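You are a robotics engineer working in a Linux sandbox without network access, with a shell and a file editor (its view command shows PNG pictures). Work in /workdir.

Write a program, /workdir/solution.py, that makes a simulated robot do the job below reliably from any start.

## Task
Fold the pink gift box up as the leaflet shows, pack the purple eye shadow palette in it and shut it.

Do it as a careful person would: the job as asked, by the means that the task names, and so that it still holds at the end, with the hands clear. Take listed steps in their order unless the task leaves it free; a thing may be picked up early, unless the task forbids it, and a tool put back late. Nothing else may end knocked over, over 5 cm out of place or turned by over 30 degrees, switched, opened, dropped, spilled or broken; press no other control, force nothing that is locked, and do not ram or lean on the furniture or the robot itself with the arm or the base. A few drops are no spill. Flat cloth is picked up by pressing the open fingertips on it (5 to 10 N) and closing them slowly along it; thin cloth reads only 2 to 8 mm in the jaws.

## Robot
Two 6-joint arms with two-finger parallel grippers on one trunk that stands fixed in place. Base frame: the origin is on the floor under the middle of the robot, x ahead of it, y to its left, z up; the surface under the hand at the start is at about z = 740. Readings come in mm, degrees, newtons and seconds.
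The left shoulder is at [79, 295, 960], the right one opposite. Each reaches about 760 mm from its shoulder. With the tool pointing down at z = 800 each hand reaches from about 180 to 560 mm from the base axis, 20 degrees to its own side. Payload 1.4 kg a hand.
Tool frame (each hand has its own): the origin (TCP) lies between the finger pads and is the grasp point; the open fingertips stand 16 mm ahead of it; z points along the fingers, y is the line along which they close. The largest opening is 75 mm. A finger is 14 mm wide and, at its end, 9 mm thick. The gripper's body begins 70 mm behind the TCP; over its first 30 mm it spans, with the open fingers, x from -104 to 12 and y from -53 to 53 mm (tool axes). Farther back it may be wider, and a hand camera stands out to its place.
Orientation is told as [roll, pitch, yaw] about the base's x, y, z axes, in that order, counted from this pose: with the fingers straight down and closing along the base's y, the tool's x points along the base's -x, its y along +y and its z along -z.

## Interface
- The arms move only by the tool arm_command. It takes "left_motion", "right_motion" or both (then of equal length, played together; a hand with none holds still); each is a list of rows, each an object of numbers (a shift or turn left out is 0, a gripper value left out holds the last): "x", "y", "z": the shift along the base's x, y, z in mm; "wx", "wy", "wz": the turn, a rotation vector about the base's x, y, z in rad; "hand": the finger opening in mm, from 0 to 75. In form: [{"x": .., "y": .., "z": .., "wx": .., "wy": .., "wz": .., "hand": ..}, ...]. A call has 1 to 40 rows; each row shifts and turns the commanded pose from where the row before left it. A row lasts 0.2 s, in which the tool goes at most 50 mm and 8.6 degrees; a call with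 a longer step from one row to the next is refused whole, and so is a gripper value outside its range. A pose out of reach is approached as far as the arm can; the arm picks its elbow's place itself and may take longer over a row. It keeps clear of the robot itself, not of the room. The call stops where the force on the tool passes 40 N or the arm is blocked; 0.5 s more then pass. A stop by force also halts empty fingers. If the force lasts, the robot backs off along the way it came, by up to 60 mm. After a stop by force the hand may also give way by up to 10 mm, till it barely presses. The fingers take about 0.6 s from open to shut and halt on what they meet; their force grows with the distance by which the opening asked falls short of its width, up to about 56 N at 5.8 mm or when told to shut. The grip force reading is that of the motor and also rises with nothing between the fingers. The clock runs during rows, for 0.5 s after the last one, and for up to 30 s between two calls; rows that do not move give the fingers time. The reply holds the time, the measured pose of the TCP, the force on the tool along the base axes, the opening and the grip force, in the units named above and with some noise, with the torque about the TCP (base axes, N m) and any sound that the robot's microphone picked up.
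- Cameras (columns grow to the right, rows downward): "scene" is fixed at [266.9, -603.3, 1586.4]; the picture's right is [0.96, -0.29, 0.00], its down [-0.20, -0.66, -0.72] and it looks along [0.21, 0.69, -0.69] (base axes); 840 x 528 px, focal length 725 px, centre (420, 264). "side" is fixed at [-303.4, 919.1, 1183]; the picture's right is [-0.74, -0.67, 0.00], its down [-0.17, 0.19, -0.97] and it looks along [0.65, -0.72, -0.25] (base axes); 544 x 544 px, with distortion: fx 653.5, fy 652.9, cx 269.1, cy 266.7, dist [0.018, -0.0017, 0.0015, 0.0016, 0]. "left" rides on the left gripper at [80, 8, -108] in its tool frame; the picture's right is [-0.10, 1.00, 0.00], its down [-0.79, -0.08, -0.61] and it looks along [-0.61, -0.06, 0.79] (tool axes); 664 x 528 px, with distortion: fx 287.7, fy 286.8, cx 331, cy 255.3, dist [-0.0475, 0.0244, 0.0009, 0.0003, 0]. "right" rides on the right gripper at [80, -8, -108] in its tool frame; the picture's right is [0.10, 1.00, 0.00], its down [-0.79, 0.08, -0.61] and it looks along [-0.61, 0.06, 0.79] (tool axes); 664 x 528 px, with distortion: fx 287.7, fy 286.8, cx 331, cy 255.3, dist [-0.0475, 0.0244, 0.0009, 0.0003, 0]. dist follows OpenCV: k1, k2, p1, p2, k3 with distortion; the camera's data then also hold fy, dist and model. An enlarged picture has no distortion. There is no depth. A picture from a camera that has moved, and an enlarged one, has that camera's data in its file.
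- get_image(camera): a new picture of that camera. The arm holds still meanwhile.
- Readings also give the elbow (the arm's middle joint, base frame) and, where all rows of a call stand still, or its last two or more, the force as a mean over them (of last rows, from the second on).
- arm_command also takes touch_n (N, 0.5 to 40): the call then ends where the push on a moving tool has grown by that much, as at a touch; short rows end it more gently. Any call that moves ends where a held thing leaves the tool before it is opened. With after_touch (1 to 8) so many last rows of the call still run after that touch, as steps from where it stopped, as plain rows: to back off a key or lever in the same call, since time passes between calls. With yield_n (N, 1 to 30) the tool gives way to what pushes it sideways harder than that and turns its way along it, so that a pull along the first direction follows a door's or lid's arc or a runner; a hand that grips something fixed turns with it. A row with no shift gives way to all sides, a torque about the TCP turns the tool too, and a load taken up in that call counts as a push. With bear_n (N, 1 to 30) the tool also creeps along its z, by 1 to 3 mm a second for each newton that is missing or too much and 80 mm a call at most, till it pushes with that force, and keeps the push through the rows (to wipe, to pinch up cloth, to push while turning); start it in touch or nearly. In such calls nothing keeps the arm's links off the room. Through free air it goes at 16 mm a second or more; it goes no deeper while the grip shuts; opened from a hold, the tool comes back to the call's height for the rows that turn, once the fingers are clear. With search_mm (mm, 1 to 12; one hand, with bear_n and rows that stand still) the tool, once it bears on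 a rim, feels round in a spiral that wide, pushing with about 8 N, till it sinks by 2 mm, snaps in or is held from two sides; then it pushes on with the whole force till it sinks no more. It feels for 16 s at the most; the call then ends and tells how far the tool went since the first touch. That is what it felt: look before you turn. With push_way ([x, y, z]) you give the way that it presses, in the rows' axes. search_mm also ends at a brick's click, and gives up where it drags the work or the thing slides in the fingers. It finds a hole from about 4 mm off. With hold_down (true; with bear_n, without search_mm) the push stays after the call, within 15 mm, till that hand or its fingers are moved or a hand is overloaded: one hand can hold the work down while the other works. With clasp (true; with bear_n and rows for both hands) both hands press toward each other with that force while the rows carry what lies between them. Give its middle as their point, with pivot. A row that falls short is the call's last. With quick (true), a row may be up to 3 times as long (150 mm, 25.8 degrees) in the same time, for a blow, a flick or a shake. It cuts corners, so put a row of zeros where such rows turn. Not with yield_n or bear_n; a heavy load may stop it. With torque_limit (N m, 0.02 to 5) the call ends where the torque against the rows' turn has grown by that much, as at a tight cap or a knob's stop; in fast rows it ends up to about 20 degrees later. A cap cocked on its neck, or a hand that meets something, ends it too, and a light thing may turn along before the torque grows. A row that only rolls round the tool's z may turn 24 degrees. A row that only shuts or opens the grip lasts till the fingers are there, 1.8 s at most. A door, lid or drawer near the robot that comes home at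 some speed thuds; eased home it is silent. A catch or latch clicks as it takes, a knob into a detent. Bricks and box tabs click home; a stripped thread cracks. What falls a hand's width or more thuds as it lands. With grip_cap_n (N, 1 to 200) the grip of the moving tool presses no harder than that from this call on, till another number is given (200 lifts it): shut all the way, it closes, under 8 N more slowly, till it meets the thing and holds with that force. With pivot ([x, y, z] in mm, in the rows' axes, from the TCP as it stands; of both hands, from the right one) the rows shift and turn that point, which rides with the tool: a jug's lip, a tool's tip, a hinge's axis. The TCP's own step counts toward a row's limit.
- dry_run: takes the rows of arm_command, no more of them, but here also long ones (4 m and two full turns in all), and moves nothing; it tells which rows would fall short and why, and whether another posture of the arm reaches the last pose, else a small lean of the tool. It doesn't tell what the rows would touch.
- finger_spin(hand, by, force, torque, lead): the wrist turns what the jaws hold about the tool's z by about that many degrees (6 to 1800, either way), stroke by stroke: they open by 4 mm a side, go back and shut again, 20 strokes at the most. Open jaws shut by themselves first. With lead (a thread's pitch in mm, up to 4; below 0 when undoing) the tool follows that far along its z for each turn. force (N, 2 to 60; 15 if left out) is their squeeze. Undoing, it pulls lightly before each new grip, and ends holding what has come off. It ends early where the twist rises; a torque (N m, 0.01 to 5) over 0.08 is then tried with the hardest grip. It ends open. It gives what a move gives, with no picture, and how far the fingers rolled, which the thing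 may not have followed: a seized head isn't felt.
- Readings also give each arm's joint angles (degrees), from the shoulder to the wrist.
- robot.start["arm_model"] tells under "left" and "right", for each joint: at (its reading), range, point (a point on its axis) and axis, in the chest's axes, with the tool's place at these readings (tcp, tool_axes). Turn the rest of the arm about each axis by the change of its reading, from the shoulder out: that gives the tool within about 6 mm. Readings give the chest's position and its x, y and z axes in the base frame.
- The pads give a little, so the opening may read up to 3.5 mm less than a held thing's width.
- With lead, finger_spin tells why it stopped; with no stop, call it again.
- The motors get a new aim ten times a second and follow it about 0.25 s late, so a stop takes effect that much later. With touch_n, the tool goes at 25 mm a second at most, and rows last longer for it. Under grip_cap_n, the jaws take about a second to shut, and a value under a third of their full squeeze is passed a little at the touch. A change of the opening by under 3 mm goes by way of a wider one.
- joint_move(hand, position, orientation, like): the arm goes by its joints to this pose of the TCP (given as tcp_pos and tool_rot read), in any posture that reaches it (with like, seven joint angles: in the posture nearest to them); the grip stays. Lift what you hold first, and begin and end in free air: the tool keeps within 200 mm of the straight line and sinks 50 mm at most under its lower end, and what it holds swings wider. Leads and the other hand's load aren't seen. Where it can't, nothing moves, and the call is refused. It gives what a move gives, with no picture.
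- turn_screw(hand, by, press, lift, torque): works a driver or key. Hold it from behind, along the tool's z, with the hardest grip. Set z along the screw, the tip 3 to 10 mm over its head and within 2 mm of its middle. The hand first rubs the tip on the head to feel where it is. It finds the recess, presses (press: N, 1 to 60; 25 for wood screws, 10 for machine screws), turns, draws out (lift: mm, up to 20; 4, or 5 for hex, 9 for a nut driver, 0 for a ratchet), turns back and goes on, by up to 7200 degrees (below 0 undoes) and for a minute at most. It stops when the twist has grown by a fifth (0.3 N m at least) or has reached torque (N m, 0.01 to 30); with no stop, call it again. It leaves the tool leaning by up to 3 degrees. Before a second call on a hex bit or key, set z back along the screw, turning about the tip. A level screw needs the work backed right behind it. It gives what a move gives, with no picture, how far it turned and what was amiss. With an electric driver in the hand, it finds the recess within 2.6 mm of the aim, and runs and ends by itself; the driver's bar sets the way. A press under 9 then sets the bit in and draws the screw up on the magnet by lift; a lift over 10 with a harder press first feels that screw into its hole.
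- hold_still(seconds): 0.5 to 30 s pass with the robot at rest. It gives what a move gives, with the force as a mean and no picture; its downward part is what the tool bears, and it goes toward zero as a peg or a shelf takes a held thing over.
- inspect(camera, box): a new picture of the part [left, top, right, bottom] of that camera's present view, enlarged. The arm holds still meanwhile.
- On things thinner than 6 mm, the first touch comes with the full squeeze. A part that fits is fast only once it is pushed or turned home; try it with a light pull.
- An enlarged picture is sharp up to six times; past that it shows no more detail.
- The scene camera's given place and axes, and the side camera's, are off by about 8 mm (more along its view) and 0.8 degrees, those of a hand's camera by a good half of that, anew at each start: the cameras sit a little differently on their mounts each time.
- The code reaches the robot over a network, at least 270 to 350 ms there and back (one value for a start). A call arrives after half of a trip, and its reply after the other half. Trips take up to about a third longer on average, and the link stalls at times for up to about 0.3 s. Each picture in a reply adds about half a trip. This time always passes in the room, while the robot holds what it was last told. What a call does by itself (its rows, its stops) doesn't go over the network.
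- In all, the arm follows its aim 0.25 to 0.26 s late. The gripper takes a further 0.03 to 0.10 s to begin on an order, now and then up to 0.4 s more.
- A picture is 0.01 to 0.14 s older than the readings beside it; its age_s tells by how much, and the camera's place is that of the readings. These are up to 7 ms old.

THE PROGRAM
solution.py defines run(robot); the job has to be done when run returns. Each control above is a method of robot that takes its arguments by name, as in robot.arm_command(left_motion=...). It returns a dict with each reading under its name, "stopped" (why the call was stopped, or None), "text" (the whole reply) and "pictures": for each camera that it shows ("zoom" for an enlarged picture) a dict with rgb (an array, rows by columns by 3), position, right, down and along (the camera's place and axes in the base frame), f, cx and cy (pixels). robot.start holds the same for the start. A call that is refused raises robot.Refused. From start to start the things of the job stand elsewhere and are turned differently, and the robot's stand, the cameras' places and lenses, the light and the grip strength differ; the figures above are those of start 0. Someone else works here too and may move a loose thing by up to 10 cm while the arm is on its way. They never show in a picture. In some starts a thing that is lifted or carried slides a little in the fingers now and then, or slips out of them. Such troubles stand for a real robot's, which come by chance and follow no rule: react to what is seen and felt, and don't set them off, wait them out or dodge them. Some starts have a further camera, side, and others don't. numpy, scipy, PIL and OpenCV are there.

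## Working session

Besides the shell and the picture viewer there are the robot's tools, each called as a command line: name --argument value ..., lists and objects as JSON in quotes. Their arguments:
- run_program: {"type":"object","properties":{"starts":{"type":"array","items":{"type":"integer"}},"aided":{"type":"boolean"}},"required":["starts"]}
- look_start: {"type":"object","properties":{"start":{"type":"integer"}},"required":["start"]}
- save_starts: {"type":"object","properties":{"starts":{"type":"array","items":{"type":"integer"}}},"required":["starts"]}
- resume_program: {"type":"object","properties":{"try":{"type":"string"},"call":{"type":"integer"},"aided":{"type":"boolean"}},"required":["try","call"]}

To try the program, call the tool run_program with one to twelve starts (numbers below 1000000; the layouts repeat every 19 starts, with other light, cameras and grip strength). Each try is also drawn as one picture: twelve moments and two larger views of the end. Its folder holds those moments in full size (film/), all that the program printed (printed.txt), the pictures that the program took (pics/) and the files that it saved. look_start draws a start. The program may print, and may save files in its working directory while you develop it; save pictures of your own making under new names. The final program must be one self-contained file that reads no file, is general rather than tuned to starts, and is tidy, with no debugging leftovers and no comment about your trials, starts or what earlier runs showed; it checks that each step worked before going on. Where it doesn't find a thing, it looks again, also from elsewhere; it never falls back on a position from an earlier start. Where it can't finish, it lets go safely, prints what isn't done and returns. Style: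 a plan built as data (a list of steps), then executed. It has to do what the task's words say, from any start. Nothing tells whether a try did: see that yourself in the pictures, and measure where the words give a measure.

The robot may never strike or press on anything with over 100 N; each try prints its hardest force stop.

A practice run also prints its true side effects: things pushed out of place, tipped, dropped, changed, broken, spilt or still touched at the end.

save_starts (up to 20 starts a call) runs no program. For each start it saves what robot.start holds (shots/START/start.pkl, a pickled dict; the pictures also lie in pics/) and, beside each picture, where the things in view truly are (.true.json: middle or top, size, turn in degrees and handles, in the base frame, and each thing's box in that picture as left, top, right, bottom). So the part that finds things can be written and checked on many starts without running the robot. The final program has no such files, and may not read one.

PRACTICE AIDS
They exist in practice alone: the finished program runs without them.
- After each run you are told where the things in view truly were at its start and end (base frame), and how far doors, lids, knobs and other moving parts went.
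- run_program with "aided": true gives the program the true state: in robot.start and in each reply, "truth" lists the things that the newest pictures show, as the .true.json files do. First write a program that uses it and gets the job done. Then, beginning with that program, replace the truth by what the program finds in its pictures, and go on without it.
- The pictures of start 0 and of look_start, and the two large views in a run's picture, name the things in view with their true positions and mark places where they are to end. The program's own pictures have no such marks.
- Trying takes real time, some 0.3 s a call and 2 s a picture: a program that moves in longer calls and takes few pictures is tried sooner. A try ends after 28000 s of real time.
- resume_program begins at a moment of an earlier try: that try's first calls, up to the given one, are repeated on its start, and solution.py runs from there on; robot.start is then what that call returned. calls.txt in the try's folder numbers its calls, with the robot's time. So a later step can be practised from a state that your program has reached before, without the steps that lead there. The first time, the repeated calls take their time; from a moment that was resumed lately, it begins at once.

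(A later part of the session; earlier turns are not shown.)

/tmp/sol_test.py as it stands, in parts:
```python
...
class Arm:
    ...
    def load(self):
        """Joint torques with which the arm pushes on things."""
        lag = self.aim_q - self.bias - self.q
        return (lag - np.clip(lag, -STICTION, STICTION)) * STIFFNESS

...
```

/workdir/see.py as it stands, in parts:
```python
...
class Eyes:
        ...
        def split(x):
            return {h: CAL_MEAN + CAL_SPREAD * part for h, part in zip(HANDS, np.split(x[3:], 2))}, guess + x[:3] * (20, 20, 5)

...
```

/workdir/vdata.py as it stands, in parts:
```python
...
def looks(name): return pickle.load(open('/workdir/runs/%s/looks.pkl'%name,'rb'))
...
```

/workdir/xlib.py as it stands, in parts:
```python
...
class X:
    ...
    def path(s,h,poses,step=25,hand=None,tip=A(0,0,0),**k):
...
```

```bash
cd /workdir && export OMP_NUM_THREADS=1 && sed -n 1,222p vis.py
```

```text
from core import *

CARD = 3.0
MIDDLE = vec(0, 45, 0)
LIGHT = vec(-0.15, 0.18, 0.6)


def _panels():
    """Each panel of the blank: its parent, a point and the direction of its crease, and its outline."""
    def whole(*half):
        return list(half) + [(-x, y) for x, y in half[::-1]]
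    panels = {
        "base": (None, (0, 0), (1, 0), whole((76.5, -56.6), (76.5, 56.6))),
        "front": ("base", (0, -56.6), (-1, 0), whole((77.8, -99.7), (77.8, -60.5), (76.5, -56.6))),
        "top": ("front", (0, -99.7), (-1, 0), whole((74, -106.3), (74, -99.7))),
        "inner": ("top", (0, -106.3), (-1, 0), whole((70.7, -146.9), (74, -106.3))),
        "back": ("base", (0, 56.6), (1, 0), whole((76.5, 56.6), (76.5, 99.4))),
        "lid": ("back", (0, 99.4), (1, 0), whole((72.3, 99.4), (72.3, 202.5))),
        "flap": ("lid", (0, 202.5), (1, 0), whole((67, 202.5), (55.2, 236.7)))}
    for k, n in ((1, "R"), (-1, "L")):
        def mirror(*outline):
            return [(k * x, y) for x, y in outline][::k]
        panels["side" + n] = "base", (k * 76.5, 0), (0, -k), mirror((76.5, -53.2), (119.5, -53.2), (119.5, 53.2), (76.5, 53.2))
        panels["fear" + n] = "side" + n, (0, -53.2), (-1, 0), mirror((79.7, -108.8), (107.7, -108.8), (118, -89), (118, -53.2), (79.7, -53.2))
        panels["bear" + n] = "side" + n, (0, 53.2), (1, 0), mirror((79.7, 53.2), (118, 53.2), (118, 83), (107.3, 103.2), (79.7, 103.2))
        panels["wing" + n] = "lid", (k * 72, 0), (0, -k), mirror((72, 105.5), (78, 106.5), (86.3, 112.3), (97, 125), (107, 143.7), (107, 181.8), (72, 195))
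        panels["tab" + n] = "inner", (0, 0), (1, 0), mirror((26, -149.9), (58, -149.9), (59.5, -146.9), (24.5, -146.9))
    return panels


PANELS = _panels()
NAMES = list(PANELS)
HINGES = [n for n in NAMES[1:] if not n.startswith("tab")]
OUTLINES = [np.array(PANELS[n][3], float) for n in NAMES]
SLOTS = [np.array([(k * 24, -52), (k * 60.3, -52), (k * 60.3, -47.8), (k * 24, -47.8)]) for k in (1, -1)]
CORNERS = np.array([[(*outline[min(i, len(outline) - 1)], 0, 1) for i in range(7)] for outline in OUTLINES])
CENTRES = np.array([(*outline.mean(0), CARD / 2, 1) for outline in OUTLINES])


def frames(angles):
    """Pose of each panel in the box's frame."""
    F = {None: np.eye(4)}
    for name, (parent, point, axis, _) in PANELS.items():
        F[name], angle = F[parent], angles.get(name, 0)
        if angle:
            T = rx(angle * axis[0]) if axis[0] else ry(angle * axis[1])
            pivot = vec(*point, CARD / 2)
            T[:3, 3] = pivot - T[:3, :3] @ pivot
            F[name] = F[parent] @ T
    return np.array([F[n] for n in NAMES])


def faces(F):
    """Shifts the panels' poses, given in a camera's frame, to the faces of the card that the camera sees."""
    inside = (F[:, :3, 2] * F[:, :3, 3]).sum(1) < -CARD / 2
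    return np.where(inside[:, None, None], F @ shift(z=CARD), F)


def _bounds(outline):
    along = np.roll(outline, -1, 0) - outline
    out = np.c_[along[:, 1], -along[:, 0]] / np.linalg.norm(along, axis=1)[:, None]
    return out, (out * outline).sum(1) + 0.01


def _rim(step=4):
    """Points along all edges of the panels: panel, place and direction."""
    rows = []
    for i, outline in list(enumerate(OUTLINES)) + [(0, slot) for slot in SLOTS]:
        for a, b in zip(outline, np.roll(outline, -1, 0)):
            length = np.linalg.norm(b - a)
            n = max(1, round(length / step))
            rows += [(i, *(a + u * (b - a)), 0, 1, *(b - a) / length, 0, 0) for u in (np.arange(n) + 0.5) / n]
    rows = np.array(rows)
    return rows[:, 0].astype(int), rows[:, 1:5], rows[:, 5:]


BOUNDS = list(map(_bounds, OUTLINES))
RIM_PANEL, RIM, RIM_WAY = _rim()


def cast(F, rays):
    """Depth and number of the first panel on each ray; F holds the panels' poses in the camera's frame."""
    depth, panel = np.full(len(rays), np.inf), np.full(len(rays), -1)
    for i, (normals, offsets) in enumerate(BOUNDS):
        eye, ways = inv(F[i])[:3, 3], rays @ F[i, :3, :3]
        t = -eye[2] / (ways[:, 2] + 1e-12)
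        P = eye[:2] + t[:, None] * ways[:, :2]
        hit = (P @ normals.T < offsets).all(1) & (t > 0) & (t < depth)
        if i == 0:
            hit &= (np.abs(np.abs(P[:, 0]) - 42.15) > 18.15) | (np.abs(P[:, 1] + 49.9) > 2.1)
        depth[hit], panel[hit] = t[hit], i
    return depth, panel


def sample(layer, uv):
    return cv2.remap(layer, *np.moveaxis(np.float32(uv), -1, 0), cv2.INTER_LINEAR)


class View:
    """A picture with its camera's pose and the layers that tell card, table and palette apart."""
    COARSE = 3

    def __init__(self, picture):
        self.f, self.c = vec(picture["f"], picture.get("fy", picture["f"])), vec(picture["cx"], picture["cy"])
        self.rgb = picture["rgb"]
        if "dist" in picture:
            K = np.array([(self.f[0], 0, self.c[0]), (0, self.f[1], self.c[1]), (0, 0, 1)])
            self.rgb = cv2.undistort(self.rgb, K, vec(*picture["dist"]))
        u, _, v = np.linalg.svd(np.array([picture["right"], picture["down"], picture["along"]], float).T)
        self.pose = shift(*picture["position"])
        self.pose[:3, :3] = u @ v
        smooth = cv2.GaussianBlur(np.float32(self.rgb), (0, 0), 0.7)
        red, green, blue = np.moveaxis(np.log(smooth + 6), -1, 0)
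        self.magenta, self.warmth, self.peak = red + blue - 2 * green, red - blue, smooth.max(2)
        self.light = (red + green + blue) / 3
        pink = np.clip((self.magenta - 0.14) / 0.2, -1, 1)
        sure = np.maximum(ramp(self.peak, 45, 70), ramp(self.magenta, 0.25, 0.35)) * ramp(self.warmth, 0.02, 0.1)
        self.pink = pink * np.where(pink > 0, sure, ramp(self.peak, 60, 85))
        table = (self.pink <= np.percentile(self.pink, 20) + 0.1)
        self.table_magenta, self.table_light = np.median(self.magenta[table]), np.percentile(self.light[table], 70)
        over = self.magenta - self.table_magenta
        card = ramp(over, 0.28, 0.4) * sure - ramp(over, 0.2, 0.08) * ramp(self.peak, 40, 65)
        h, w = np.array(pink.shape) // self.COARSE
        self.card, small = (cv2.resize(np.float32(layer[:h * self.COARSE, :w * self.COARSE]), (w, h), interpolation=cv2.INTER_AREA)
                            for layer in (card, self.light))
        self.shade = small - self.table_light + 2.7
        self.steps = [np.clip(step / 0.25, -1, 1) for step in (small[2:] - small[:-2], small[:, 2:] - small[:, :-2])]

    def project(self, P):
        return self.c + self.f * P[..., :2] / np.maximum(P[..., 2:3], 1)

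    def rays(self, uv):
        return np.c_[(uv - self.c) / self.f, np.ones(len(uv))]

    def shades(self, F):
        """How light each panel's visible face should be; F holds their poses in the camera's frame."""
        normals = F[:, :3, 2] * -np.sign((F[:, :3, 2] * F[:, :3, 3]).sum(1))[:, None]
        return normals @ self.pose[:3, :3].T @ LIGHT

    def likeness(self, panels):
        """How well a coarse drawing of panels that stand so, with their pale cut edges, agrees with the picture."""
        solid = inv(self.pose) @ panels
        F = faces(solid)
        P = np.concatenate([CORNERS @ T.transpose(0, 2, 1) for T in (F, solid, solid @ shift(z=CARD))], 1)
        uv = (self.project(P) + 0.5) / self.COARSE - 0.5
        low = np.clip(uv.min((0, 1)) - 2, 0, np.array(self.card.shape[::-1]) - 4).astype(int)
        high = np.clip(uv.max((0, 1)) + 3, low + 4, self.card.shape[::-1]).astype(int)
        corners, shades = np.int32((uv - low) * 16), self.shades(F) + 2
        lying = (panels[:, 2] * CENTRES).sum(1) < TABLE + 4
        distance = np.linalg.norm((F[:, :3] @ CENTRES[:, :, None])[..., 0], axis=1)
        drawing = np.zeros((high - low)[::-1], np.float32)
        for i in np.argsort(-distance - 1000 * lying):
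            if not lying[i] and NAMES[i].startswith(("wing", "flap", "side")):
                cv2.fillConvexPoly(drawing, cv2.convexHull(corners[i, 7:]), -1, shift=4)
            cv2.fillConvexPoly(drawing, corners[i, :7], float(shades[i]), shift=4)
        part = np.s_[low[1]:high[1], low[0]:high[0]]
        drawn = drawing > 0
        card, off = self.card[part][drawn], np.abs(self.shade[part][drawn] - drawing[drawn])
        score = (card - np.maximum(card, 0) * ramp(off, 0.4, 0.9)).sum() + (0.5 - self.card[part][drawing < 0].clip(0)).sum()
        for steps, a, b in zip(self.steps, (drawing[2:], drawing[:, 2:]), (drawing[:-2], drawing[:, :-2])):
            step = a - b
            y, x = np.nonzero((np.abs(step) > 0.15) & (a > 0) & (b > 0))
            step = np.clip(step[y, x] / 0.35, -1, 1)
            score += (np.maximum(steps[y + low[1], x + low[0]] * step, 0) - 0.25 * np.abs(step)).sum()
        return float(score)

    def edges(self, F, reach, inner=True):
        """Finds the panels' visible edges in the picture: rim points, their normals and how far out along these they lie."""
        P = np.einsum("nij,nj->ni", F[RIM_PANEL], RIM)
        uv = self.project(P)
        k = np.nonzero((P[:, 2] > 15) & (uv > 4).all(1) & (uv < np.array(self.pink.shape[::-1]) - 5).all(1))[0]
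        if not len(k):
            return k, uv[k], P[k, 2]
        uv, depth = uv[k], P[k, 2]
        along = self.project(P[k] + 0.1 * np.einsum("nij,nj->ni", F[RIM_PANEL[k]], RIM_WAY[k])) - uv
        normal = along[:, ::-1] * (1, -1) / (np.linalg.norm(along, axis=1)[:, None] + 1e-9)
        probes = uv + vec(-3, -0.15, 0.15, 3)[:, None, None] * normal
        far, hit = (a.reshape(4, -1) for a in cast(F, self.rays(probes.reshape(-1, 2))))
        shade = self.shades(F)[hit]
        shown = np.abs(far[1:3].min(0) - depth) < 3
        outline = shown & ((hit[0] < 0) == (hit[1] < 0)) & ((hit[2] < 0) == (hit[3] < 0)) & ((hit[1] < 0) != (hit[2] < 0))
        border = inner & (hit >= 0).all(0) & shown & (hit[1] != hit[2]) & (np.abs(shade[0] - shade[3]) > 0.2)
        normal[np.where(outline, hit[0] < 0, shade[0] < shade[3])] *= -1
        keep = outline | border
        k, uv, normal, outline = k[keep], uv[keep], normal[keep], outline[keep, None]
        if not len(k):
            return k, uv, depth[keep]
        out = np.arange(-reach - 3, reach + 3.1, 0.5)
        line = uv[:, None] + out[:, None] * normal[:, None]
        pink = sample(self.pink, line)
        profile = np.where(outline, pink, sample(self.light, line))
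        before, after, inside, outside = (np.lib.stride_tricks.sliding_window_view(a, 6, 1).mean(2)[:, part]
                                        for a in (profile, pink) for part in (np.s_[:-7], np.s_[7:]))
        clear = np.where(outline, (before > 0.35) & (after < -0.35), (before - after > 0.12) & (inside > 0) & (outside > 0))
        merit = np.where(clear, (before - after) * np.where(outline, 1, 3) - 0.3 * np.abs(out[6:-6]) / reach, -9)
        best = merit.argmax(1) + 6
        near = np.take_along_axis(profile, best[:, None] + np.arange(-5, 6), 1)
        high, low = near[:, :3].max(1)[:, None], near[:, -3:].min(1)[:, None]
        offset = out[best] - 2.75 + 0.5 * np.clip((near - low) / (high - low + 1e-6), 0, 1).sum(1)
        found = clear.any(1)
        return k[found], normal[found], ((uv * normal).sum(1) + offset)[found]


def fit(views, model, spread, reaches, inner=True, start=None):
    """Fits the panels' edges to the pictures; model(x) gives the panels' poses in each camera's frame.

    Returns x, its covariance and what each edge point misses, in pixels."""
    x = np.zeros(len(spread)) if start is None else start
    for reach in reaches:
        found = [view.edges(faces(F), reach, inner) for view, F in zip(views, model(x))]
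        def misses(x):
            return np.concatenate([(view.project(np.einsum("nij,nj->ni", faces(F)[RIM_PANEL[k]], RIM[k])) * normal).sum(1) - offset
                                   for view, F, (k, normal, offset) in zip(views, model(x), found)])
        miss = misses(x)
        J = np.array([misses(x + step) - miss for step in np.diag(spread) / 100]).T * 100
        for i in range(4):
            scale = max(0.8, reach / (2 + 2 * i))
            weight = 1 / (1 + (miss / scale) ** 2) / max(1.5, scale) ** 2
            H = J.T @ (J * weight[:, None]) + np.eye(len(x))
            x = x - spread * np.linalg.solve(H, J.T @ (weight * miss) + x / spread)
            miss = misses(x)
    return x, np.linalg.inv(H) * np.outer(spread, spread), miss
```

```bash
cd /workdir && export OMP_NUM_THREADS=1 && cat > /tmp/dr2.py <<'E'
import sys,pickle
sys.path.insert(0,'/workdir')
import numpy as np
np.set_printoptions(suppress=True,precision=1,linewidth=170)
for d in ('060_start212','054_start114','055_start128','058_start180','050_start75'):
    L=pickle.load(open('/workdir/runs/%s/looks.pkl'%d,'rb'))
    print(d)
    for l in L[:14]:
        if l['kind']=='scene': print('  ',l['call'],l['kind'],'before',l['before'][0],'true',l['box'])
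E
python /tmp/dr2.py
```

```text
060_start212
   3 scene before None true [273. 123. -31.]
   7 scene before [257.5 125.  -30. ] true [273. 123. -31.]
   17 scene before [297.5 137.  -30. ] true [294. 102. -34.]
   21 scene before [274.2 107.1 -35. ] true [294. 102. -34.]
   31 scene before [318.2 119.1 -35. ] true [298.  95. -35.]
   35 scene before [282.2  99.1 -35. ] true [298.  95. -35.]
   45 scene before [322.2 107.1 -35. ] true [302.  96. -35.]
   49 scene before [286.2  99.1 -35. ] true [302.  96. -35.]
   59 scene before [326.2 111.1 -35. ] true [302.  96. -35.]
054_start114
   3 scene before None true [512. 181. 116.]
   7 scene before [508.8 199.  115. ] true [512. 181. 116.]
   17 scene before [540.8 135.  115. ] true [417. 194. 110.]
   21 scene before [414.3 211.4 110. ] true [417. 194. 110.]
   31 scene before [442.3 147.4 110. ] true [383. 203. 109.]
   35 scene before [378.3 223.4 110. ] true [383. 203. 109.]
   42 scene before [378.3 223.4 110. ] true [395. 156. 110.]
055_start128
   3 scene before None true [ 420.   82. -128.]
   8 scene before [ 387.1   50.5 -140. ] true [ 420.   82. -128.]
   18 scene before [ 405.5   76.9 -130. ] true [ 339.  166. -129.]
   22 scene before [ 353.5  176.9 -130. ] true [ 339.  166. -129.]
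   32 scene before [ 325.5  160.9 -130. ] true [ 330.  176. -128.]
058_start180
   3 scene before None true [454. 136. -83.]
   7 scene before [423.7 116.2 -80. ] true [454. 136. -83.]
   17 scene before [463.2 132.1 -85. ] true [335. 139. -85.]
050_start75
   3 scene before None true [462.  74. 104.]
   8 scene before [446.3  75.4 110. ] true [462.  74. 104.]
   18 scene before [475.5  55.6 105. ] true [401. 147.  98.]
```

```bash
cd /workdir; for s in 211 213 214; do echo == $s; sed -n '/step stand the back/,$p' runs/060_start$s/say.txt | cut -c1-210; done
```

```text
== 211
468 step stand the back wall up
   470 hold [-4.  1. 20.] tilt 0 F [-0. -0. -2.] w 8.6 g 34 inner=93.3 top=87.3 front=89.7
   471 tipped [13.  1. 17.] tilt -44 F [ 0.  0. -2.] w 8.6 g 34 inner=93.5 back=-0.1 lid=0.0 top=87.1 front=89.4
   474 upright [ -8.   0. 108.] tilt -46 F [-1.  0. -1.] w 0.3 g 37 back=90.2 lid=8.1 flap=1.0
   FIT 482 t=1333 q 0.98 [387.  41.  -3.] err [0.2 1.  0.5] back 49/47
482 move [392.  35.  30.]
   FIT 494 t=1363 q 0.98 [391.  36.  31.] err [-0.5  0.9  0.2] 
494 step fold the right wing in
   498 pinch [32. -2. -0.] tilt -20 F [-0. -0. -0.] w 1.9 g 50 wingR=-1.1 back=45.0 lid=1.7 flap=0.9
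   499 bent [-27.  -2.  10.] tilt 18 F [-7. 12.  4.] w 1.8 g 50 wingR=151.3 back=46.9 lid=-2.2 flap=-8.8
   FIT 506 t=1412 q 0.98 [392.  37.  32.] err [-0.4  1.6 -0. ] back 47/47, wingR 90/90
506 move [395.  70. 145.]
   FIT 518 t=1443 q 0.96 [395.  73. 145.] err [-1.5 -0.6 -0.3] 
518 step fold the left wing in
   524 pinch [30.  1. -1.] tilt -20 F [-0. -0. -0.] w 1.6 g 50 wingL=-0.4 back=43.5 lid=2.0 flap=-1.3
   525 bent [-28.  -0.  11.] tilt 19 F [-2. -4.  1.] w 1.8 g 50 wingL=151.4 back=42.5 lid=0.9 flap=-8.7
   FIT 532 t=1494 q 0.95 [398.  73. 145.] err [-0.8 -0.6  0.1] back 46/46, wingL 89/90
532 move [376.  50.  -5.]
   FIT 545 t=1532 q 0.98 [376.  52.  -4.] err [ 0.   2.4 -0.1] 
545 step fold the flap in
   548 pinch [110.   1. 111.] tilt -41 F [1. 1. 1.] w 1.9 g 50 flap=1.3 back=44.3 lid=-0.4
   549 bent [118.   2.  74.] tilt 52 F [ 0. -0. -0.] w 1.9 g 50 flap=118.1 back=43.2 lid=2.2
   FIT 555 t=1568 q 0.98 [377.  53.  -4.] err [0.1 3.4 0.1] back 46/45, flap 64/63
   FIT 557 t=1568 q 0.98 [377.  53.  -4.] err [0.  3.4 0.1] 
   PAL [ 412. -168.    0.] true [ 409. -172. -179.] 749.0
558 step pack the palette
562 palette [ 2.  -4.   0.5]
   567 grip [-1. -2.  2.] tilt -0 F [-0.  0. -0.] w 52.7 g 24 
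   570 down [ 3. -1.  3.] tilt 0 F [-0. -0. -1.] w 52.7 g 24 
   LEFT 573 [375.  48.  -4.] true [373.  50. 176.] 752.0
   FIT 576 t=1607 q 0.98 [377.  51.  -4.] err [0.5 2.7 0.3] 
   PAL [377.  51.  -4.] true [373.  50. 176.] 752.0
577 step shut the lid
   583 stop l [113.   1.  44.] t45 F[-1.  0. -1.] r [-117.   -1.    6.] t-46 F[  1.  -1. -16.] back=44.2 lid=0.3 flap=62.9 slid [-3. -0.] z 741.0 pal [-4.  2.]
   584 lower l [-29.   0.  58.] t27 F[-2.  0. -9.] r [-115.   -1.    6.] t-46 F[  1.  -1. -16.] back=90.6 lid=62.7 flap=62.9 slid [-4. -0.] z 741.0 pal [-5.  2.]
   589 ready l [-29.   1.  59.] t27 F[-2.  0. -9.] r [-125.   -1.   81.] t-24 F[-0.  0.  0.] back=90.6 lid=62.7 flap=62.9 slid [-4. -0.] z 741.0 pal [-5.  1.]
   590 tuck l [-29.   1.  59.] t27 F[-6.  0. -7.] r [-90.   1.  63.] t-26 F[ 6. -0. -1.] back=90.6 lid=62.4 flap=139.7 slid [-5. -0.] z 741.0 pal [-5.  2.]
   591 sink l [-32.   1.  54.] t16 F[ -6.   0. -10.] r [-97.   0.  45.] t-25 F[ 6.  0. -0.] back=90.6 lid=73.5 flap=130.7 slid [-5. -0.] z 741.0 pal [-4.  2.]
   592 in l [-32.   0.  50.] t10 F[-0. -0. -9.] r [-113.    1.   69.] t-24 F[-0. -0.  1.] back=90.3 lid=80.4 flap=96.8 slid [-10.  -0.] z 741.0 pal [-5.  2.]
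   595 held l [-29.  -1.  44.] t-1 F[  2.   0. -15.] r [-160.    2.   78.] t-24 F[-1. -0.  1.] back=87.1 lid=94.4 flap=85.2 slid [-9. -0.] z 741.0 pal [-5.  2.]
   FIT 601 t=1673 q 0.93 [376.  43.  -4.] err [-0.3  1.3  0.4] back 89/87, lid 92/94, flap 62/85
== 213
359 step stand the back wall up
   361 hold [-4. -1. 17.] tilt -0 F [ 0. -0.  0.] w 8.6 g 36 inner=91.7 top=88.9 front=89.4
   362 tipped [12.  0. 14.] tilt -44 F [ 2. -0. -1.] w 8.6 g 34 inner=91.7 back=-0.0 lid=0.0 top=88.9 front=89.4
   365 upright [ -8.  -1. 109.] tilt -46 F [-1.  0. -1.] w 0.0 g 41 back=89.9 lid=8.1 flap=0.8
   FIT 373 t=1046 q 0.98 [373.  51.  -4.] err [ 0.1  1.2 -0.6] back 48/46
373 move [392.  35.  30.]
   FIT 384 t=1075 q 0.98 [394.  32.  30.] err [-0.5  1.4  0.2] 
384 step fold the right wing in
   387 pinch [29. -1. -1.] tilt -20 F [-0. -0. -0.] w 1.9 g 53 wingR=-1.4 back=43.5 lid=2.7 flap=0.8
   388 bent [-27.  -0.  12.] tilt 19 F [-4.  7.  2.] w 2.0 g 53 wingR=150.9 back=45.2 lid=-1.2 flap=-8.8
   FIT 395 t=1123 q 0.99 [396.  31.  31.] err [0.8 1.4 0.2] back 47/47, wingR 90/90
395 move [395.  70. 145.]
   FIT 406 t=1155 q 0.96 [394.  72. 145.] err [-0.9 -0.   0. ] 
406 step fold the left wing in
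   410 pinch [32.  1. -0.] tilt -20 F [-0.  1. -0.] w 1.9 g 53 wingL=-0.0 back=46.0 lid=-0.5 flap=-1.3
   411 bent [-29.   1.  11.] tilt 19 F [-0. -1.  1.] w 2.0 g 53 wingL=152.4 back=41.7 lid=2.4 flap=-8.7
   FIT 418 t=1204 q 0.96 [398.  71. 144.] err [-0.4 -0.9 -0.6] back 46/45, wingL 92/91
418 move [376.  50.  -5.]
   FIT 430 t=1241 q 0.98 [376.  54.  -5.] err [-0.8  2.9  0.4] 
430 step fold the flap in
   432 pinch [109.   3. 114.] tilt -41 F [ 0. -0. -0.] w 1.9 g 53 flap=0.8 back=44.7 lid=0.4
   433 bent [120.   2.  74.] tilt 51 F [-1.  1.  1.] w 1.9 g 53 flap=118.4 back=42.9 lid=2.2
   FIT 439 t=1276 q 0.98 [379.  56.  -4.] err [-0.4  2.3 -0.3] back 47/45, flap 66/64
   FIT 441 t=1276 q 0.98 [379.  56.  -4.] err [-0.5  2.4 -0.3] 
   PAL [ 427. -165.  120.] true [ 427. -170.  121.] 749.0
442 step pack the palette
446 palette [-1. -5.  0.]
   451 grip [-2.  2.  1.] tilt -0 F [ 0. -0.  1.] w 53.4 g 21 
   454 down [ 1. -2.  2.] tilt 0 F [0. 0. 1.] w 53.4 g 21 
   LEFT 457 [387.  49.  -4.] true [385.  51.  -3.] 752.0
   FIT 460 t=1315 q 0.98 [383.  52.  -3.] err [ 0.2  2.5 -0.4] 
   PAL [383.  52.  -3.] true [385.  51.  -3.] 752.0
461 step shut the lid
   464 stop l [113.   0.  44.] t45 F[-0.  0.  0.] r [-118.   -2.    5.] t-45 F[  1.   0. -15.] back=43.8 lid=0.2 flap=64.3 slid [-3.  0.] z 741.0 pal [2. 1.]
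   465 lower l [-28.   2.  58.] t27 F[-3. -0. -9.] r [-117.   -2.    5.] t-45 F[  1.   0. -15.] back=90.6 lid=62.5 flap=64.3 slid [-4.  0.] z 741.0 pal [1. 0.]
   467 ready l [-27.   2.  58.] t27 F[-3. -0. -9.] r [-123.   -0.   81.] t-24 F[ 1. -0. -1.] back=90.6 lid=62.5 flap=64.3 slid [-5.  0.] z 741.0 pal [2. 1.]
   468 tuck l [-27.   2.  58.] t27 F[-7. -0. -7.] r [-91.   0.  64.] t-26 F[ 6. -0. -2.] back=90.6 lid=62.6 flap=139.3 slid [-5.  0.] z 741.0 pal [2. 1.]
   469 sink l [-30.   3.  53.] t15 F[ -7.  -0. -10.] r [-98.   0.  45.] t-25 F[ 6. -0. -1.] back=90.5 lid=73.7 flap=130.2 slid [-5.  0.] z 741.0 pal [2. 1.]
   470 in l [-31.   1.  49.] t9 F[-1. -1. -9.] r [-115.    1.   68.] t-24 F[-1.  0.  2.] back=90.4 lid=80.7 flap=96.7 slid [-8.  0.] z 741.0 pal [2. 0.]
   473 held l [-27.  -0.  44.] t-1 F[  0.  -0. -15.] r [-159.    2.   80.] t-24 F[-1. -0.  2.] back=87.1 lid=94.4 flap=85.1 slid [-7.  0.] z 741.0 pal [1. 1.]
   FIT 479 t=1375 q 0.95 [382.  47.  -3.] err [-0.7  1.3 -0.3] back 89/87, lid 92/94, flap 64/85
== 214
384 step stand the back wall up
   386 hold [-4.  0. 20.] tilt -0 F [-0. -0. -1.] w 8.4 g 30 inner=90.8 top=89.8 front=89.4
   387 tipped [12. -1. 18.] tilt -45 F [ 1. -0. -3.] w 8.3 g 30 inner=90.8 back=-0.0 lid=0.0 top=89.8 front=89.4
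   390 upright [ -7.   1. 107.] tilt -46 F [-1.  0. -1.] w 0.0 g 39 back=90.6 lid=8.5 flap=-1.2
   FIT 398 t=1101 q 0.97 [375.  51.  -4.] err [0.6 1.2 0.4] back 49/47
398 move [392.  35.  30.]
   FIT 411 t=1132 q 0.98 [392.  35.  31.] err [-0.1  1.7  0.9] 
411 step fold the right wing in
   417 pinch [30. -2. -1.] tilt -20 F [-0.  1. -0.] w 1.7 g 54 wingR=-1.1 back=43.9 lid=2.9 flap=-1.1
   418 bent [-27.  -1.  11.] tilt 18 F [-6. 10.  3.] w 2.1 g 54 wingR=150.7 back=46.3 lid=-1.8 flap=-9.6
   FIT 425 t=1184 q 0.99 [394.  35.  32.] err [0.9 0.8 0.7] back 47/47, wingR 89/90
425 move [395.  70. 145.]
   FIT 438 t=1218 q 0.90 [396.  73. 145.] err [ 0.2  0.4 -0.1] 
438 step fold the left wing in
   444 pinch [31.  1. -1.] tilt -20 F [ 0. -0. -0.] w 1.8 g 54 wingL=0.2 back=46.0 lid=-0.8 flap=-1.3
   445 bent [-29.   1.  11.] tilt 18 F [-1. -3.  1.] w 1.9 g 54 wingL=151.9 back=44.3 lid=-0.2 flap=-11.0
   FIT 452 t=1273 q 0.91 [397.  72. 145.] err [0.6 0.4 0.5] back 48/47, wingL 90/90
452 move [376.  50.  -5.]
   FIT 465 t=1319 q 0.98 [376.  54.  -5.] err [0.3 2.5 0.8] 
465 step fold the flap in
   469 pinch [113.   1. 112.] tilt -42 F [-1. -0. -1.] w 2.1 g 54 flap=0.9 back=44.5 lid=-1.0
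   470 bent [119.   1.  71.] tilt 49 F [-0.  1.  0.] w 2.1 g 54 flap=118.0 back=42.9 lid=2.3
   FIT 476 t=1355 q 0.98 [378.  55.  -5.] err [1.3 3.4 1. ] back 45/44, flap 65/64
   FIT 478 t=1355 q 0.98 [378.  55.  -5.] err [1.1 3.6 1. ] 
   PAL [ 332. -175.    0.] true [ 330. -181.  179.] 749.0
479 step pack the palette
483 palette [ 2. -5.  0.]
   488 grip [-2. -2.  2.] tilt -0 F [0. 0. 0.] w 53.2 g 21 
   491 down [ 1. -1.  2.] tilt -0 F [ 0.  0. -0.] w 53.2 g 21 
   LEFT 494 [380.  52. 176.] true [376.  51. 175.] 752.0
   FIT 497 t=1396 q 0.98 [378.  52.  -4.] err [0.7 2.7 0.4] 
   PAL [378.  52.  -4.] true [376.  51. 175.] 752.0
498 step shut the lid
   504 stop l [120.  -0.  33.] t45 F[-0.  0. -0.] r [-119.   -3.    6.] t-45 F[  1.   1. -16.] back=37.8 lid=-0.7 flap=63.9 slid [-3. -0.] z 741.0 pal [-1.  1.]
   505 lower l [-27.   0.  58.] t27 F[-2. -0. -8.] r [-116.   -4.    7.] t-45 F[  1.   1. -16.] back=90.6 lid=62.6 flap=63.9 slid [-6. -0.] z 741.0 pal [-0.  2.]
   507 ready l [-27.   0.  58.] t27 F[-2. -0. -8.] r [-122.   -1.   81.] t-24 F[ 1. -0. -1.] back=90.6 lid=62.6 flap=63.9 slid [-6. -0.] z 741.0 pal [-0.  2.]
   508 tuck l [-28.   1.  59.] t27 F[-6. -0. -6.] r [-91.   0.  64.] t-26 F[ 6. -0. -1.] back=90.4 lid=62.7 flap=139.2 slid [-6. -0.] z 741.0 pal [-0.  1.]
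   509 sink l [-31.   3.  53.] t15 F[-6. -0. -9.] r [-97.   1.  45.] t-25 F[ 6. -0. -0.] back=90.6 lid=73.4 flap=130.2 slid [-6. -0.] z 741.0 pal [-1.  1.]
   510 in l [-30.   1.  50.] t10 F[-1. -0. -9.] r [-115.    1.   68.] t-24 F[-0.  0.  1.] back=90.3 lid=79.9 flap=97.0 slid [-11.  -0.] z 741.0 pal [-1.  2.]
   513 held l [-28.  -1.  44.] t-1 F[  1.  -0. -15.] r [-159.   -1.   80.] t-24 F[-0.  0.  1.] back=87.1 lid=94.1 flap=85.4 slid [-10.  -0.] z 741.0 pal [-1.  1.]
   FIT 519 t=1460 q 0.95 [377.  44.  -4.] err [0.9 1.6 0.8] back 89/87, lid 92/94, flap 64/86
```

```bash
cd /workdir && sed -n '1,/step put the pal\|step fold the first/p' runs/060_start214/say.txt | cut -c1-250; cat /tmp/l2.py; cat /tmp/ed.py; cat build.py; cat stub.py
```

```text
   BLANK [381.  46.  40.] err [-3. 10.  0.]
4 step slide the blank to the middle
   9 press [-24.  88.  -1.] tilt -0 F [ 0. -0. -9.] w 0.0 g 36 
   BLANK [377.  98.  40.] err [-6.  9.  1.]
15 step measure the arms
49 TROUBLE the pictures of the blank do not agree
   BLANK [381.  90.  40.] err [ 1. -1.  1.]
53 step measure the arms
107 cal 24 6.8 [380.3  89.7  39.2] [0.2 0.3 0.1 0.2 0.5 0.2] [-2.9 -0.8] [1.4 1.8]
   FIT 113 t=238 q 0.99 [380.  90.  39.] err [-0.1  0.1  0. ] 
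   FIT 115 t=238 q 0.99 [380.  90.  39.] err [-0.2  0.   0. ] 
   PAL [ 223. -186.  172.] true [ 222. -192.  172.] 749.0
116 step put the palette aside
import sys; sys.path.insert(0,'/workdir')
import dev; from dev import *; from lab import Lab
dev.ECHO=True
class T2(Watch):
    def tell(s):
        s.robot.hold_still(seconds=.5); r=s.robot; s.box=r.box()+s.noise(); s.angles={n:r.T[n]['now'] for n in HINGES}; s.palette=r.box('pal')
    noise=staticmethod(lambda:0)
    def find_box(s):
        s.tell(); say('   LOOK t=%d'%s.robot.clock,s.robot.box().round(),'tilt %.0f'%s.robot.T['box']['tilt'],' '.join('%s=%.0f'%(n,s.angles[n]) for n in ('front','top','inner','back','lid','wingR','wingL','flap'))); return True
    def find_palette(s): return True
TRAY=dict(sideL=89.4,sideR=89.4,fearL=89.5,fearR=89.5,bearL=89.4,bearR=89.4,front=89.5,top=90,inner=90)
def lab(box,ang={},pal=(440,-157,33),err=0,seed=0,**k):
    sim=Lab(box,{**TRAY,**ang},**k); sim.place('pal',pal,749); sim.start=sim.reply(); robot=Spy(sim); body=Body(robot); rs=np.random.RandomState(seed)
    for a in body.arms.values():
        a.cal=np.zeros(25); a.cal[12:15]=rs.randn(3)*err; a.resync(); a.lost=False; a.opening=75
    job=Dev(body,T2(body)); robot.job=job; robot.snap=lambda:0; job.measured=True; job.eyes.tell(); job.rest(); return sim,job
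if __name__=='__main__':
    sim,job=lab(FOR_LID); execute(job,PLAN[14:18])
import re
def sub(f,a,b):
    s=open('/workdir/'+f).read(); assert s.count(a)==1,(f,a,s.count(a)); open('/workdir/'+f,'w').write(s.replace(a,b))
def between(f,a,z,b):
    s=open('/workdir/'+f).read(); i=s.index(a); k=s.index(z,i) if z else len(s); open('/workdir/'+f,'w').write(s[:i]+b+s[k:])
"""Joins the modules into one file: python build.py [target]"""
import re,sys,ast
HEAD='''"""Folds the pink gift box, packs the purple eye shadow palette in it and shuts it.

The work is the list of steps in PLAN, at the end of this file. Each step is tried till the
hands' cameras show that it is done. Lengths are in mm, angles in degrees, forces in newtons;
a pose is a 4 x 4 matrix, a place is (x, y, heading) on the table.
"""
'''
TITLES={'core':None,'vis':'The box and how it looks in a picture','track':'Finding the box and the palette in pictures','see':'Looking','hands':'Moving the hands','skills':'Folding and packing','job':'The plan'}
out=HEAD
for name,title in TITLES.items():
    lines=[l for l in open('/workdir/%s.py'%name).read().split('\n') if not re.match(r'from \w+ import \*|\s*(self|job)\.show\(|\s*def show\(',l)]
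    text='\n'.join(lines).strip('\n')
    out+=(text if title is None else '\n\n\n# ---- %s ----\n\n'%title+text)
out=re.sub(r'\n{4,}','\n\n\n',out)+'\n'
ast.parse(out); assert '.show(' not in out
open(sys.argv[1] if len(sys.argv)>1 else '/workdir/solution.py','w').write(out)
print(len(out.split('\n')),'lines')
import sys; sys.path.insert(0,'/workdir')
from dev import *
@session
def run(job):
    execute(job,PLAN)
```

```bash
cd /workdir && grep -H " cal \|pictures of the blank\|touches and" runs/05[4-9]*/say.txt runs/060*/say.txt | awk '{print $1,$2,$3,$4}' | sed 's/runs.//; s/.say.txt//' | awk '{printf "%s(%s,%s) ", $1,$3,$4}' | fold -w 200; echo; grep -c "agree" runs/059*/printed.txt; cat runs/059*/printed.txt | sort | uniq -c; ls runs/060_start214/pics | head -40; cat track.py
```

```text
054_start103:79(24,3.5) 054_start108:67(24,3.6) 054_start114:97(24,2.6) 054_start116:77(24,3.3) 054_start117:67(24,2.2) 054_start118:77(24,2.8) 054_start119:67(24,3.0) 054_start120:67(24,2.3) 055_star
t121:67(24,2.8) 055_start123:81(24,3.1) 055_start124:67(24,2.8) 055_start125:81(24,3.1) 055_start126:70(24,3.3) 055_start128:87(24,2.8) 055_start129:67(24,2.9) 055_start131:81(24,3.4) 056_start134:69(
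24,2.4) 056_start138:68(24,3.3) 056_start139:67(24,2.7) 056_start141:80(24,2.9) 056_start143:80(24,3.6) 056_start148:67(24,2.1) 057_start152:77(24,3.2) 057_start154:77(24,3.3) 057_start155:67(24,2.9) 
057_start156:67(24,3.1) 057_start161:77(24,3.0) 057_start165:67(24,2.6) 057_start168:67(24,3.4) 057_start170:70(24,2.4) 058_start171:83(24,3.2) 058_start172:80(24,2.7) 058_start173:77(24,3.2) 058_star
t174:69(24,3.3) 058_start175:67(24,2.9) 058_start176:67(24,3.1) 058_start177:67(24,3.7) 058_start178:78(24,3.8) 058_start179:77(24,3.2) 058_start180:72(24,2.9) 058_start181:80(24,2.3) 058_start182:69(
24,3.2) 060_start211:77(23,3.4) 060_start213:69(24,3.6) 060_start214:49(the,pictures) 060_start214:107(24,6.8) 
runs/059_start196/printed.txt:0
runs/059_start200/printed.txt:0
runs/059_start201/printed.txt:0
runs/059_start202/printed.txt:0
runs/059_start203/printed.txt:0
runs/059_start204/printed.txt:0
runs/059_start205/printed.txt:0
runs/059_start206/printed.txt:0
runs/059_start207/printed.txt:0
runs/059_start208/printed.txt:0
runs/059_start209/printed.txt:0
runs/059_start210/printed.txt:0
     12 The box is folded, the palette is in it and the lid is shut.
      1 crease the top of the front wall: a move was stopped
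      2 fold the first side up: a move was stopped
      1 lift the inner wall: the fingers missed the edge
      1 pack the palette: the fingers do not hold the palette
      2 roll the front wall over the ears and click it home: a move was stopped
      1 shut the lid: a move was stopped
000_left.json
000_left.png
000_right.json
000_right.png
000_scene.json
000_scene.png
000_side.json
000_side.png
004_scene.json
004_scene.png
005_left.json
005_left.png
009_scene.json
009_scene.png
018_scene.json
018_scene.png
019_left.json
019_left.png
022_left.json
022_left.png
024_left.json
024_left.png
027_left.json
027_left.png
029_left.json
029_left.png
032_left.json
032_left.png
034_left.json
034_left.png
037_left.json
037_left.png
039_left.json
039_left.png
043_right.json
043_right.png
046_right.json
046_right.png
048_right.json
048_right.png
from vis import *

CELL, AREA, WORKPLACE = 4, (0, -400, 900, 600), (290, -240, 640, 160)
LEAST_ANGLE, MOST_ANGLE = -6, 103
PALETTE = vec(48, 27, 18)
PALETTE_CORNERS = PALETTE * [(x, y, z) for x in (-1, 1) for y in (-1, 1) for z in (0, 1)]


def from_above(view, layer, z=TABLE + 2):
    """A layer of a picture as it lies on a level plane."""
    x, y = np.meshgrid(np.arange(AREA[0], AREA[2], CELL), np.arange(AREA[1], AREA[3], CELL))
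    P = apply(inv(view.pose), np.dstack([x, y, 0 * x + z]))
    return np.float32(sample(np.float32(layer), view.project(P)) * (P[..., 2] > 20))


def rim_of(place, half):
    """Points around a rectangle that lies at a place."""
    return apply(flat(place), [(x * half[0], y * half[1], 0) for x, y in product((-1, 0, 1), repeat=2)])[:, :2]


def match(plan, outlines, size):
    """How well a shape, with nothing like it around it, fits at each cell of a plan."""
    shape = np.zeros((2 * size + 1, 2 * size + 1), np.uint8)
    for outline in np.int32((outlines / CELL + size) * 16):
        cv2.fillConvexPoly(shape, outline, 1, shift=4)
    ring = cv2.dilate(shape, np.ones((7, 7))) - shape
    return cv2.matchTemplate(np.pad(plan, size), np.float32((shape - 0.7 * ring) / shape.sum()), cv2.TM_CCORR)


def summit(scores):
    _, best, _, cell = cv2.minMaxLoc(scores)
    return best, vec(*cell) * CELL + AREA[:2]


def climb(merit, place, sizes, centre=(0, 0, 0)):
    """Shifts a place, and turns it about a centre, in ever finer steps while its merit grows."""
    best = merit(place)
    for size in sizes:
        for _ in range(12):
            sway = np.radians(0.5) * apply(rz(place[2] - 90), centre)
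            steps = size * np.array([(1, 0, 0), (0, 1, 0), (sway[0], sway[1], 0.5)])
            score, moved = max(((merit(p), p) for p in np.r_[place + steps, place - steps]), key=first)
            if score <= best:
                break
            best, place = score, moved
    return best, place


def search_table(views, angles, count=1):
    """The likeliest places on the table of the box folded so, each with a score up to 1."""
    plans, found = [from_above(view, view.pink) for view in views], []
    corners = (CORNERS @ frames(angles).transpose(0, 2, 1))[..., :3] - MIDDLE
    for yaw in range(0, 360, 5):
        P, scores = apply(rz(yaw), corners), 0
        for view, plan in zip(views, plans):
            eye = view.pose[:3, 3] - (*CENTRE, TABLE)
            scores = scores + match(plan, eye[:2] + (P[..., :2] - eye[:2]) * eye[2] / (eye[2] - P[..., 2:]), 70)
        score, middle = summit(scores / len(views))
        found.append((score, vec(*middle - apply(rz(yaw), MIDDLE)[:2], wrap(yaw))))
    peaks = [f for i, f in enumerate(found) if f[0] >= max(found[i - 1][0], found[(i + 1) % len(found)][0])]
    return sorted(peaks, key=first, reverse=True)[:count]


def slide(views, place, angles):
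    """Moves the box over the table while its drawing gets more like the pictures."""
    F = frames(angles)
    return climb(lambda p: sum(view.likeness(flat(p) @ F) for view in views), place, (12, 5, 2), MIDDLE)


def curled(curl):
    """How the two creases of the top strip share the inner wall's turn."""
    top = np.interp(curl, (0, 20, 62, 125, 180), (0, 5, 53, 57, 88))
    return {"top": top, "inner": curl - top}


def swing(views, place, angles, expected, moved):
    """Tries the creases at other angles; those that were not worked on need strong evidence to change."""
    B, angles = flat(place), dict(angles)

    def merit(option):
        F = B @ frames({**angles, **option})
        doubt = sum(min(abs(a - expected[n]), 12) * (0.1 if n in moved else 15) for n, a in option.items())
        return sum(view.likeness(F) for view in views) - doubt

    def choose(options):
        kept = [{name: source[name] for name in options[0]} for source in (angles, expected)]
        angles.update(max(kept + options, key=merit))

    def choose_pair(option, coarse):
        likeliest = sorted(coarse, key=lambda pair: merit(option(*pair)))[-5:]
        choose([option(a + i, b + j) for a, b in likeliest for i, j in product((-3, -1.5, 0, 1.5, 3), (-5, -2.5, 0, 2.5, 5))])

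    if "front" in moved:
        choose_pair(lambda front, curl: {"front": front, **curled(curl)}, product(range(0, 97, 5), range(0, 181, 9)))
    if "lid" in moved:
        choose_pair(lambda back, lid: {"back": back, "lid": lid}, product(range(0, 97, 6), range(0, 97, 8)))
    for name in sorted(HINGES, key=lambda n: n not in moved):
        if name == "inner":
            choose([curled(curl) for curl in range(0, 185, 3)])
        elif name != "top":
            choose([{name: a} for a in range(LEAST_ANGLE, MOST_ANGLE, 3 if name in moved else 6)])
    return angles


def refine(views, place, angles, moved):
    """Fits the place, and the angles of the creases that have been bent, to the pictures' edges."""
    eyes = [inv(view.pose) for view in views]
    loose = [name for name in HINGES if name != "top" and (name in moved or angles[name])]

    def state(x):
        return place + x[:3], {**angles, **{name: angles[name] + change for name, change in zip(loose, x[3:])}}

    def model(x):
        shifted, turned = state(x)
        F, nods = flat(shifted) @ frames(turned), x[3 + len(loose):].reshape(-1, 2)
        return [twist(np.r_[0, 0, 0, nod, 0]) @ eye @ F for eye, nod in zip(eyes, nods)]

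    spread = np.r_[4, 4, 2, [3 if name in moved else 1.5 for name in loose], [0.05] * 2 * len(views)]
    return state(fit(views, model, spread, (7, 4, 3))[0])


def silhouette(view, outlines):
    """The pixels that convex pieces cover, given by their corners in the base frame."""
    drawn = np.zeros(view.pink.shape, np.uint8)
    for corners in np.clip(view.project(apply(inv(view.pose), outlines)), -9999, 9999):
        cv2.fillConvexPoly(drawn, cv2.convexHull(np.int32(corners * 16)), 1, shift=4)
    return drawn


def agreement(views, place, angles):
    """The share of the box's drawing and of the pink around it in which the two agree."""
    F, both, either = flat(place) @ frames(angles), 0, 1
    for view in views:
        drawn = silhouette(view, ((CORNERS + (0, 0, CARD / 2, 0)) @ F.transpose(0, 2, 1))[..., :3])
        near = cv2.dilate(drawn, np.ones((int(view.f[0] / 10),) * 2))
        both += ((view.pink > 0.5) & (drawn > 0)).sum()
        either += np.where(drawn, np.abs(view.pink) > 0.5, (view.pink > 0.5) & (near > 0)).sum()
    return both / either


def track(views, place, expected, moved):
    """How well the box can be fitted to the pictures from a guess, with its place and angles."""
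    angles = expected
    for _ in range(3):
        place = slide(views, place, angles)[1]
        before, angles = angles, swing(views, place, angles, expected, moved)
        if max(abs(angles[name] - before[name]) for name in HINGES) < 10:
            break
    place, angles = refine(views, place, angles, moved)
    return agreement(views, place, angles), place, angles


def align(view, place, spread, reaches):
    """The correction of a camera's pose that a picture of the flat blank asks for, with its covariance."""
    F = inv(view.pose) @ flat(place) @ frames({})
    x, covariance, miss = fit([view], lambda x: [inv(twist(x)) @ F], np.repeat(spread, 3), reaches, inner=False)
    good = len(miss) > 50 and np.mean(np.minimum(miss ** 2, 4)) < 0.5
    return (twist(x), covariance) if good else (None, None)


class TableView:
    """What a wide picture shows of the palette and of the bare table, by colours measured against the table's."""

    def __init__(self, view, into_box=False):
        self.view = view
        plans = [from_above(view, layer) for layer in (view.magenta, view.warmth, view.light, view.peak)]
        (left, right), (low, high) = (np.reshape(WORKPLACE, (2, 2)) - AREA[:2]).T // CELL
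        magenta, warmth, light, peak = (plan[low:high, left:right] for plan in plans)
        table = (magenta < 0.1) & (warmth > 0.05) & (peak > max(70, 0.55 * np.percentile(peak, 97)))
        self.sees_table = table.sum() > 50
        usual = [np.median(layer[table]) if self.sees_table else 0 for layer in (magenta, warmth, light)]
        magenta, warmth, light = view.magenta - usual[0], view.warmth - usual[1], view.light - usual[2]
        self.purple = ramp(magenta, 0.12, 0.25) * ramp(warmth, 0.1, 0.02) * ramp(warmth, -0.34, -0.27)
        self.purple *= ramp(light + 2 * warmth, -0.6, -0.8) * ramp(light, -0.25, -0.45) * ramp(view.peak, 15, 30)
        wood = (np.abs(magenta) < 0.1) & (np.abs(warmth) < 0.11)
        self.ground = (wood & (np.abs(light) < 0.6)) | ((view.pink > 0) & (light > -0.5))
        self.shadow = wood & (light > -1.3) & (light < 0)
        self.coloured = (magenta > 0.1) & (view.peak > 50)
        if into_box:
            self.purple *= ramp(warmth, -0.02, -0.1)
            self.shadow |= (view.pink > 0) & (warmth > -0.04)

    def covered(self, place, floor=0):
        return silhouette(self.view, [apply(flat(place) @ shift(z=floor), PALETTE_CORNERS)])

    def find_palette(self, known=None):
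        """The place of a dark purple block with table or card around it; where it was last seen, less evidence will do."""
        plan, found = from_above(self.view, self.purple - 0.5 * self.ground, TABLE + PALETTE[2]), []
        for yaw in range(0, 180, 10):
            score, middle = summit(match(plan, apply(rz(yaw), [PALETTE_CORNERS[[0, 2, 6, 4]]])[..., :2], 20))
            found.append((score, vec(*middle, yaw)))
        mask = cv2.GaussianBlur(self.purple, (0, 0), 1) - 0.3
        place = climb(lambda p: mask[self.covered(p) > 0].sum(), max(found, key=first)[1], (6, 3, 1))[1]
        inside = self.covered(place)
        if not self.sees_table or inside.sum() < 200:
            return None
        around = cv2.dilate(inside, np.ones((int(np.sqrt(inside.sum()) / 2) + 3,) * 2)) > inside
        least = 0.25 if known is not None and np.linalg.norm((place - known)[:2]) < 20 else 0.42
        return place if self.purple[inside > 0].mean() > least and (self.ground | self.shadow)[around].mean() > 0.5 else None

    def palette_share(self, place):
        """How much of a palette that lay in the box at this place shows purple."""
        inside = self.covered(place, CARD) > 0
        return self.purple[inside].sum() / max(1, inside.sum())

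    def room(self, palette):
        """Plans of the distance to anything but bare table, and to anything beyond the workplace that may be tall."""
        bare = self.ground | (cv2.dilate(self.covered(palette), np.ones((15, 15))) > 0)
        free, low = (cv2.medianBlur(np.uint8(from_above(self.view, mask) > 0.5), 5) for mask in (bare, bare | self.coloured))
        low[:, :int(CENTRE[0] + 100 - AREA[0]) // CELL] = 1
        return [CELL * cv2.distanceTransform(plan, cv2.DIST_L2, 5) for plan in (free, low)]
```

```bash
cd /workdir && export OMP_NUM_THREADS=1 && ls runs/060_start214/pics/*.png | sed 's/.*\///' | tr '\n' ' ' | cut -c1-1200; cat mont.py; python - <<'E'
import glob,cv2,numpy as np
fs=sorted(glob.glob('/workdir/runs/060_start214/pics/*.png'))
fs=[f for f in fs if 19<=int(f.split('/')[-1][:3])<=60 and ('left' in f or 'right' in f)][:20]
ims=[cv2.resize(cv2.imread(f),(332,264)) for f in fs]
for im,f in zip(ims,fs): cv2.putText(im,f.split('/')[-1],(4,14),0,.5,(0,255,0),1)
while len(ims)%5: ims.append(0*ims[0])
cv2.imwrite('/tmp/m.png',np.vstack([np.hstack(ims[i:i+5]) for i in range(0,len(ims),5)]))
E
```

```text
000_left.png 000_right.png 000_scene.png 000_side.png 004_scene.png 005_left.png 009_scene.png 018_scene.png 019_left.png 022_left.png 024_left.png 027_left.png 029_left.png 032_left.png 034_left.png 037_left.png 039_left.png 043_right.png 046_right.png 048_right.png 051_right.png 053_right.png 056_right.png 058_right.png 061_right.png 066_scene.png 067_left.png 070_left.png 072_left.png 075_left.png 077_left.png 080_left.png 082_left.png 084_left.png 087_left.png 090_right.png 093_right.png 095_right.png 098_right.png 100_right.png 102_right.png 105_right.png 107_right.png 112_zoom.png 113_zoom.png 135_zoom.png 136_zoom.png 137_zoom.png 138_zoom.png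 139_zoom.png 140_zoom.png 141_right.png 146_right.png 157_right.png 159_zoom.png 160_zoom.png 162_right.png 172_zoom.png 173_zoom.png 184_zoom.png 185_zoom.png 196_zoom.png 197_zoom.png 208_zoom.png 209_zoom.png 219_zoom.png 220_zoom.png 231_zoom.png 232_zoom.png 242_zoom.png 243_zoom.png 257_zoom.png 258_zoom.png 273_zoom.png 274_zoom.png 286_zoom.png 287_zoom.png 298_zoom.png 299_zoom.png 312_zoom.png 313_zoom.png 324_zoom.png 325_zoom.png 335_zoom.png 336_zoom.png 346_zoom.png 347_zoom.png 358_zoom.png 359_zoom.png 371_zoom.png 372_
import sys,cv2,numpy as np,glob
def mont(files,cols,w,out,crop=None,gamma=1.0):
    ims=[]
    for f in files:
        im=cv2.imread(f)
        if crop: im=im[crop[1]:crop[3],crop[0]:crop[2]]
        if gamma!=1: im=(255*(im/255.)**gamma).astype(np.uint8)
        h=int(w*im.shape[0]/im.shape[1]); im=cv2.resize(im,(w,h),interpolation=cv2.INTER_AREA)
        cv2.putText(im,f.split('/')[-1][:-4],(3,14),0,0.45,(0,255,0),1); ims.append(im)
    H=max(i.shape[0] for i in ims); ims=[np.pad(i,((0,H-i.shape[0]),(0,0),(0,0))) for i in ims]
    while len(ims)%cols: ims.append(ims[0]*0)
    cv2.imwrite(out,np.vstack([np.hstack(ims[i:i+cols]) for i in range(0,len(ims),cols)]))
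if __name__=='__main__':
    g=1.0
    a=sys.argv[1:]
    if a[0].startswith('g'): g=float(a.pop(0)[1:])
    mont(a[2:],int(a[0]),int(a[1]),'/tmp/m.png',gamma=g)
```

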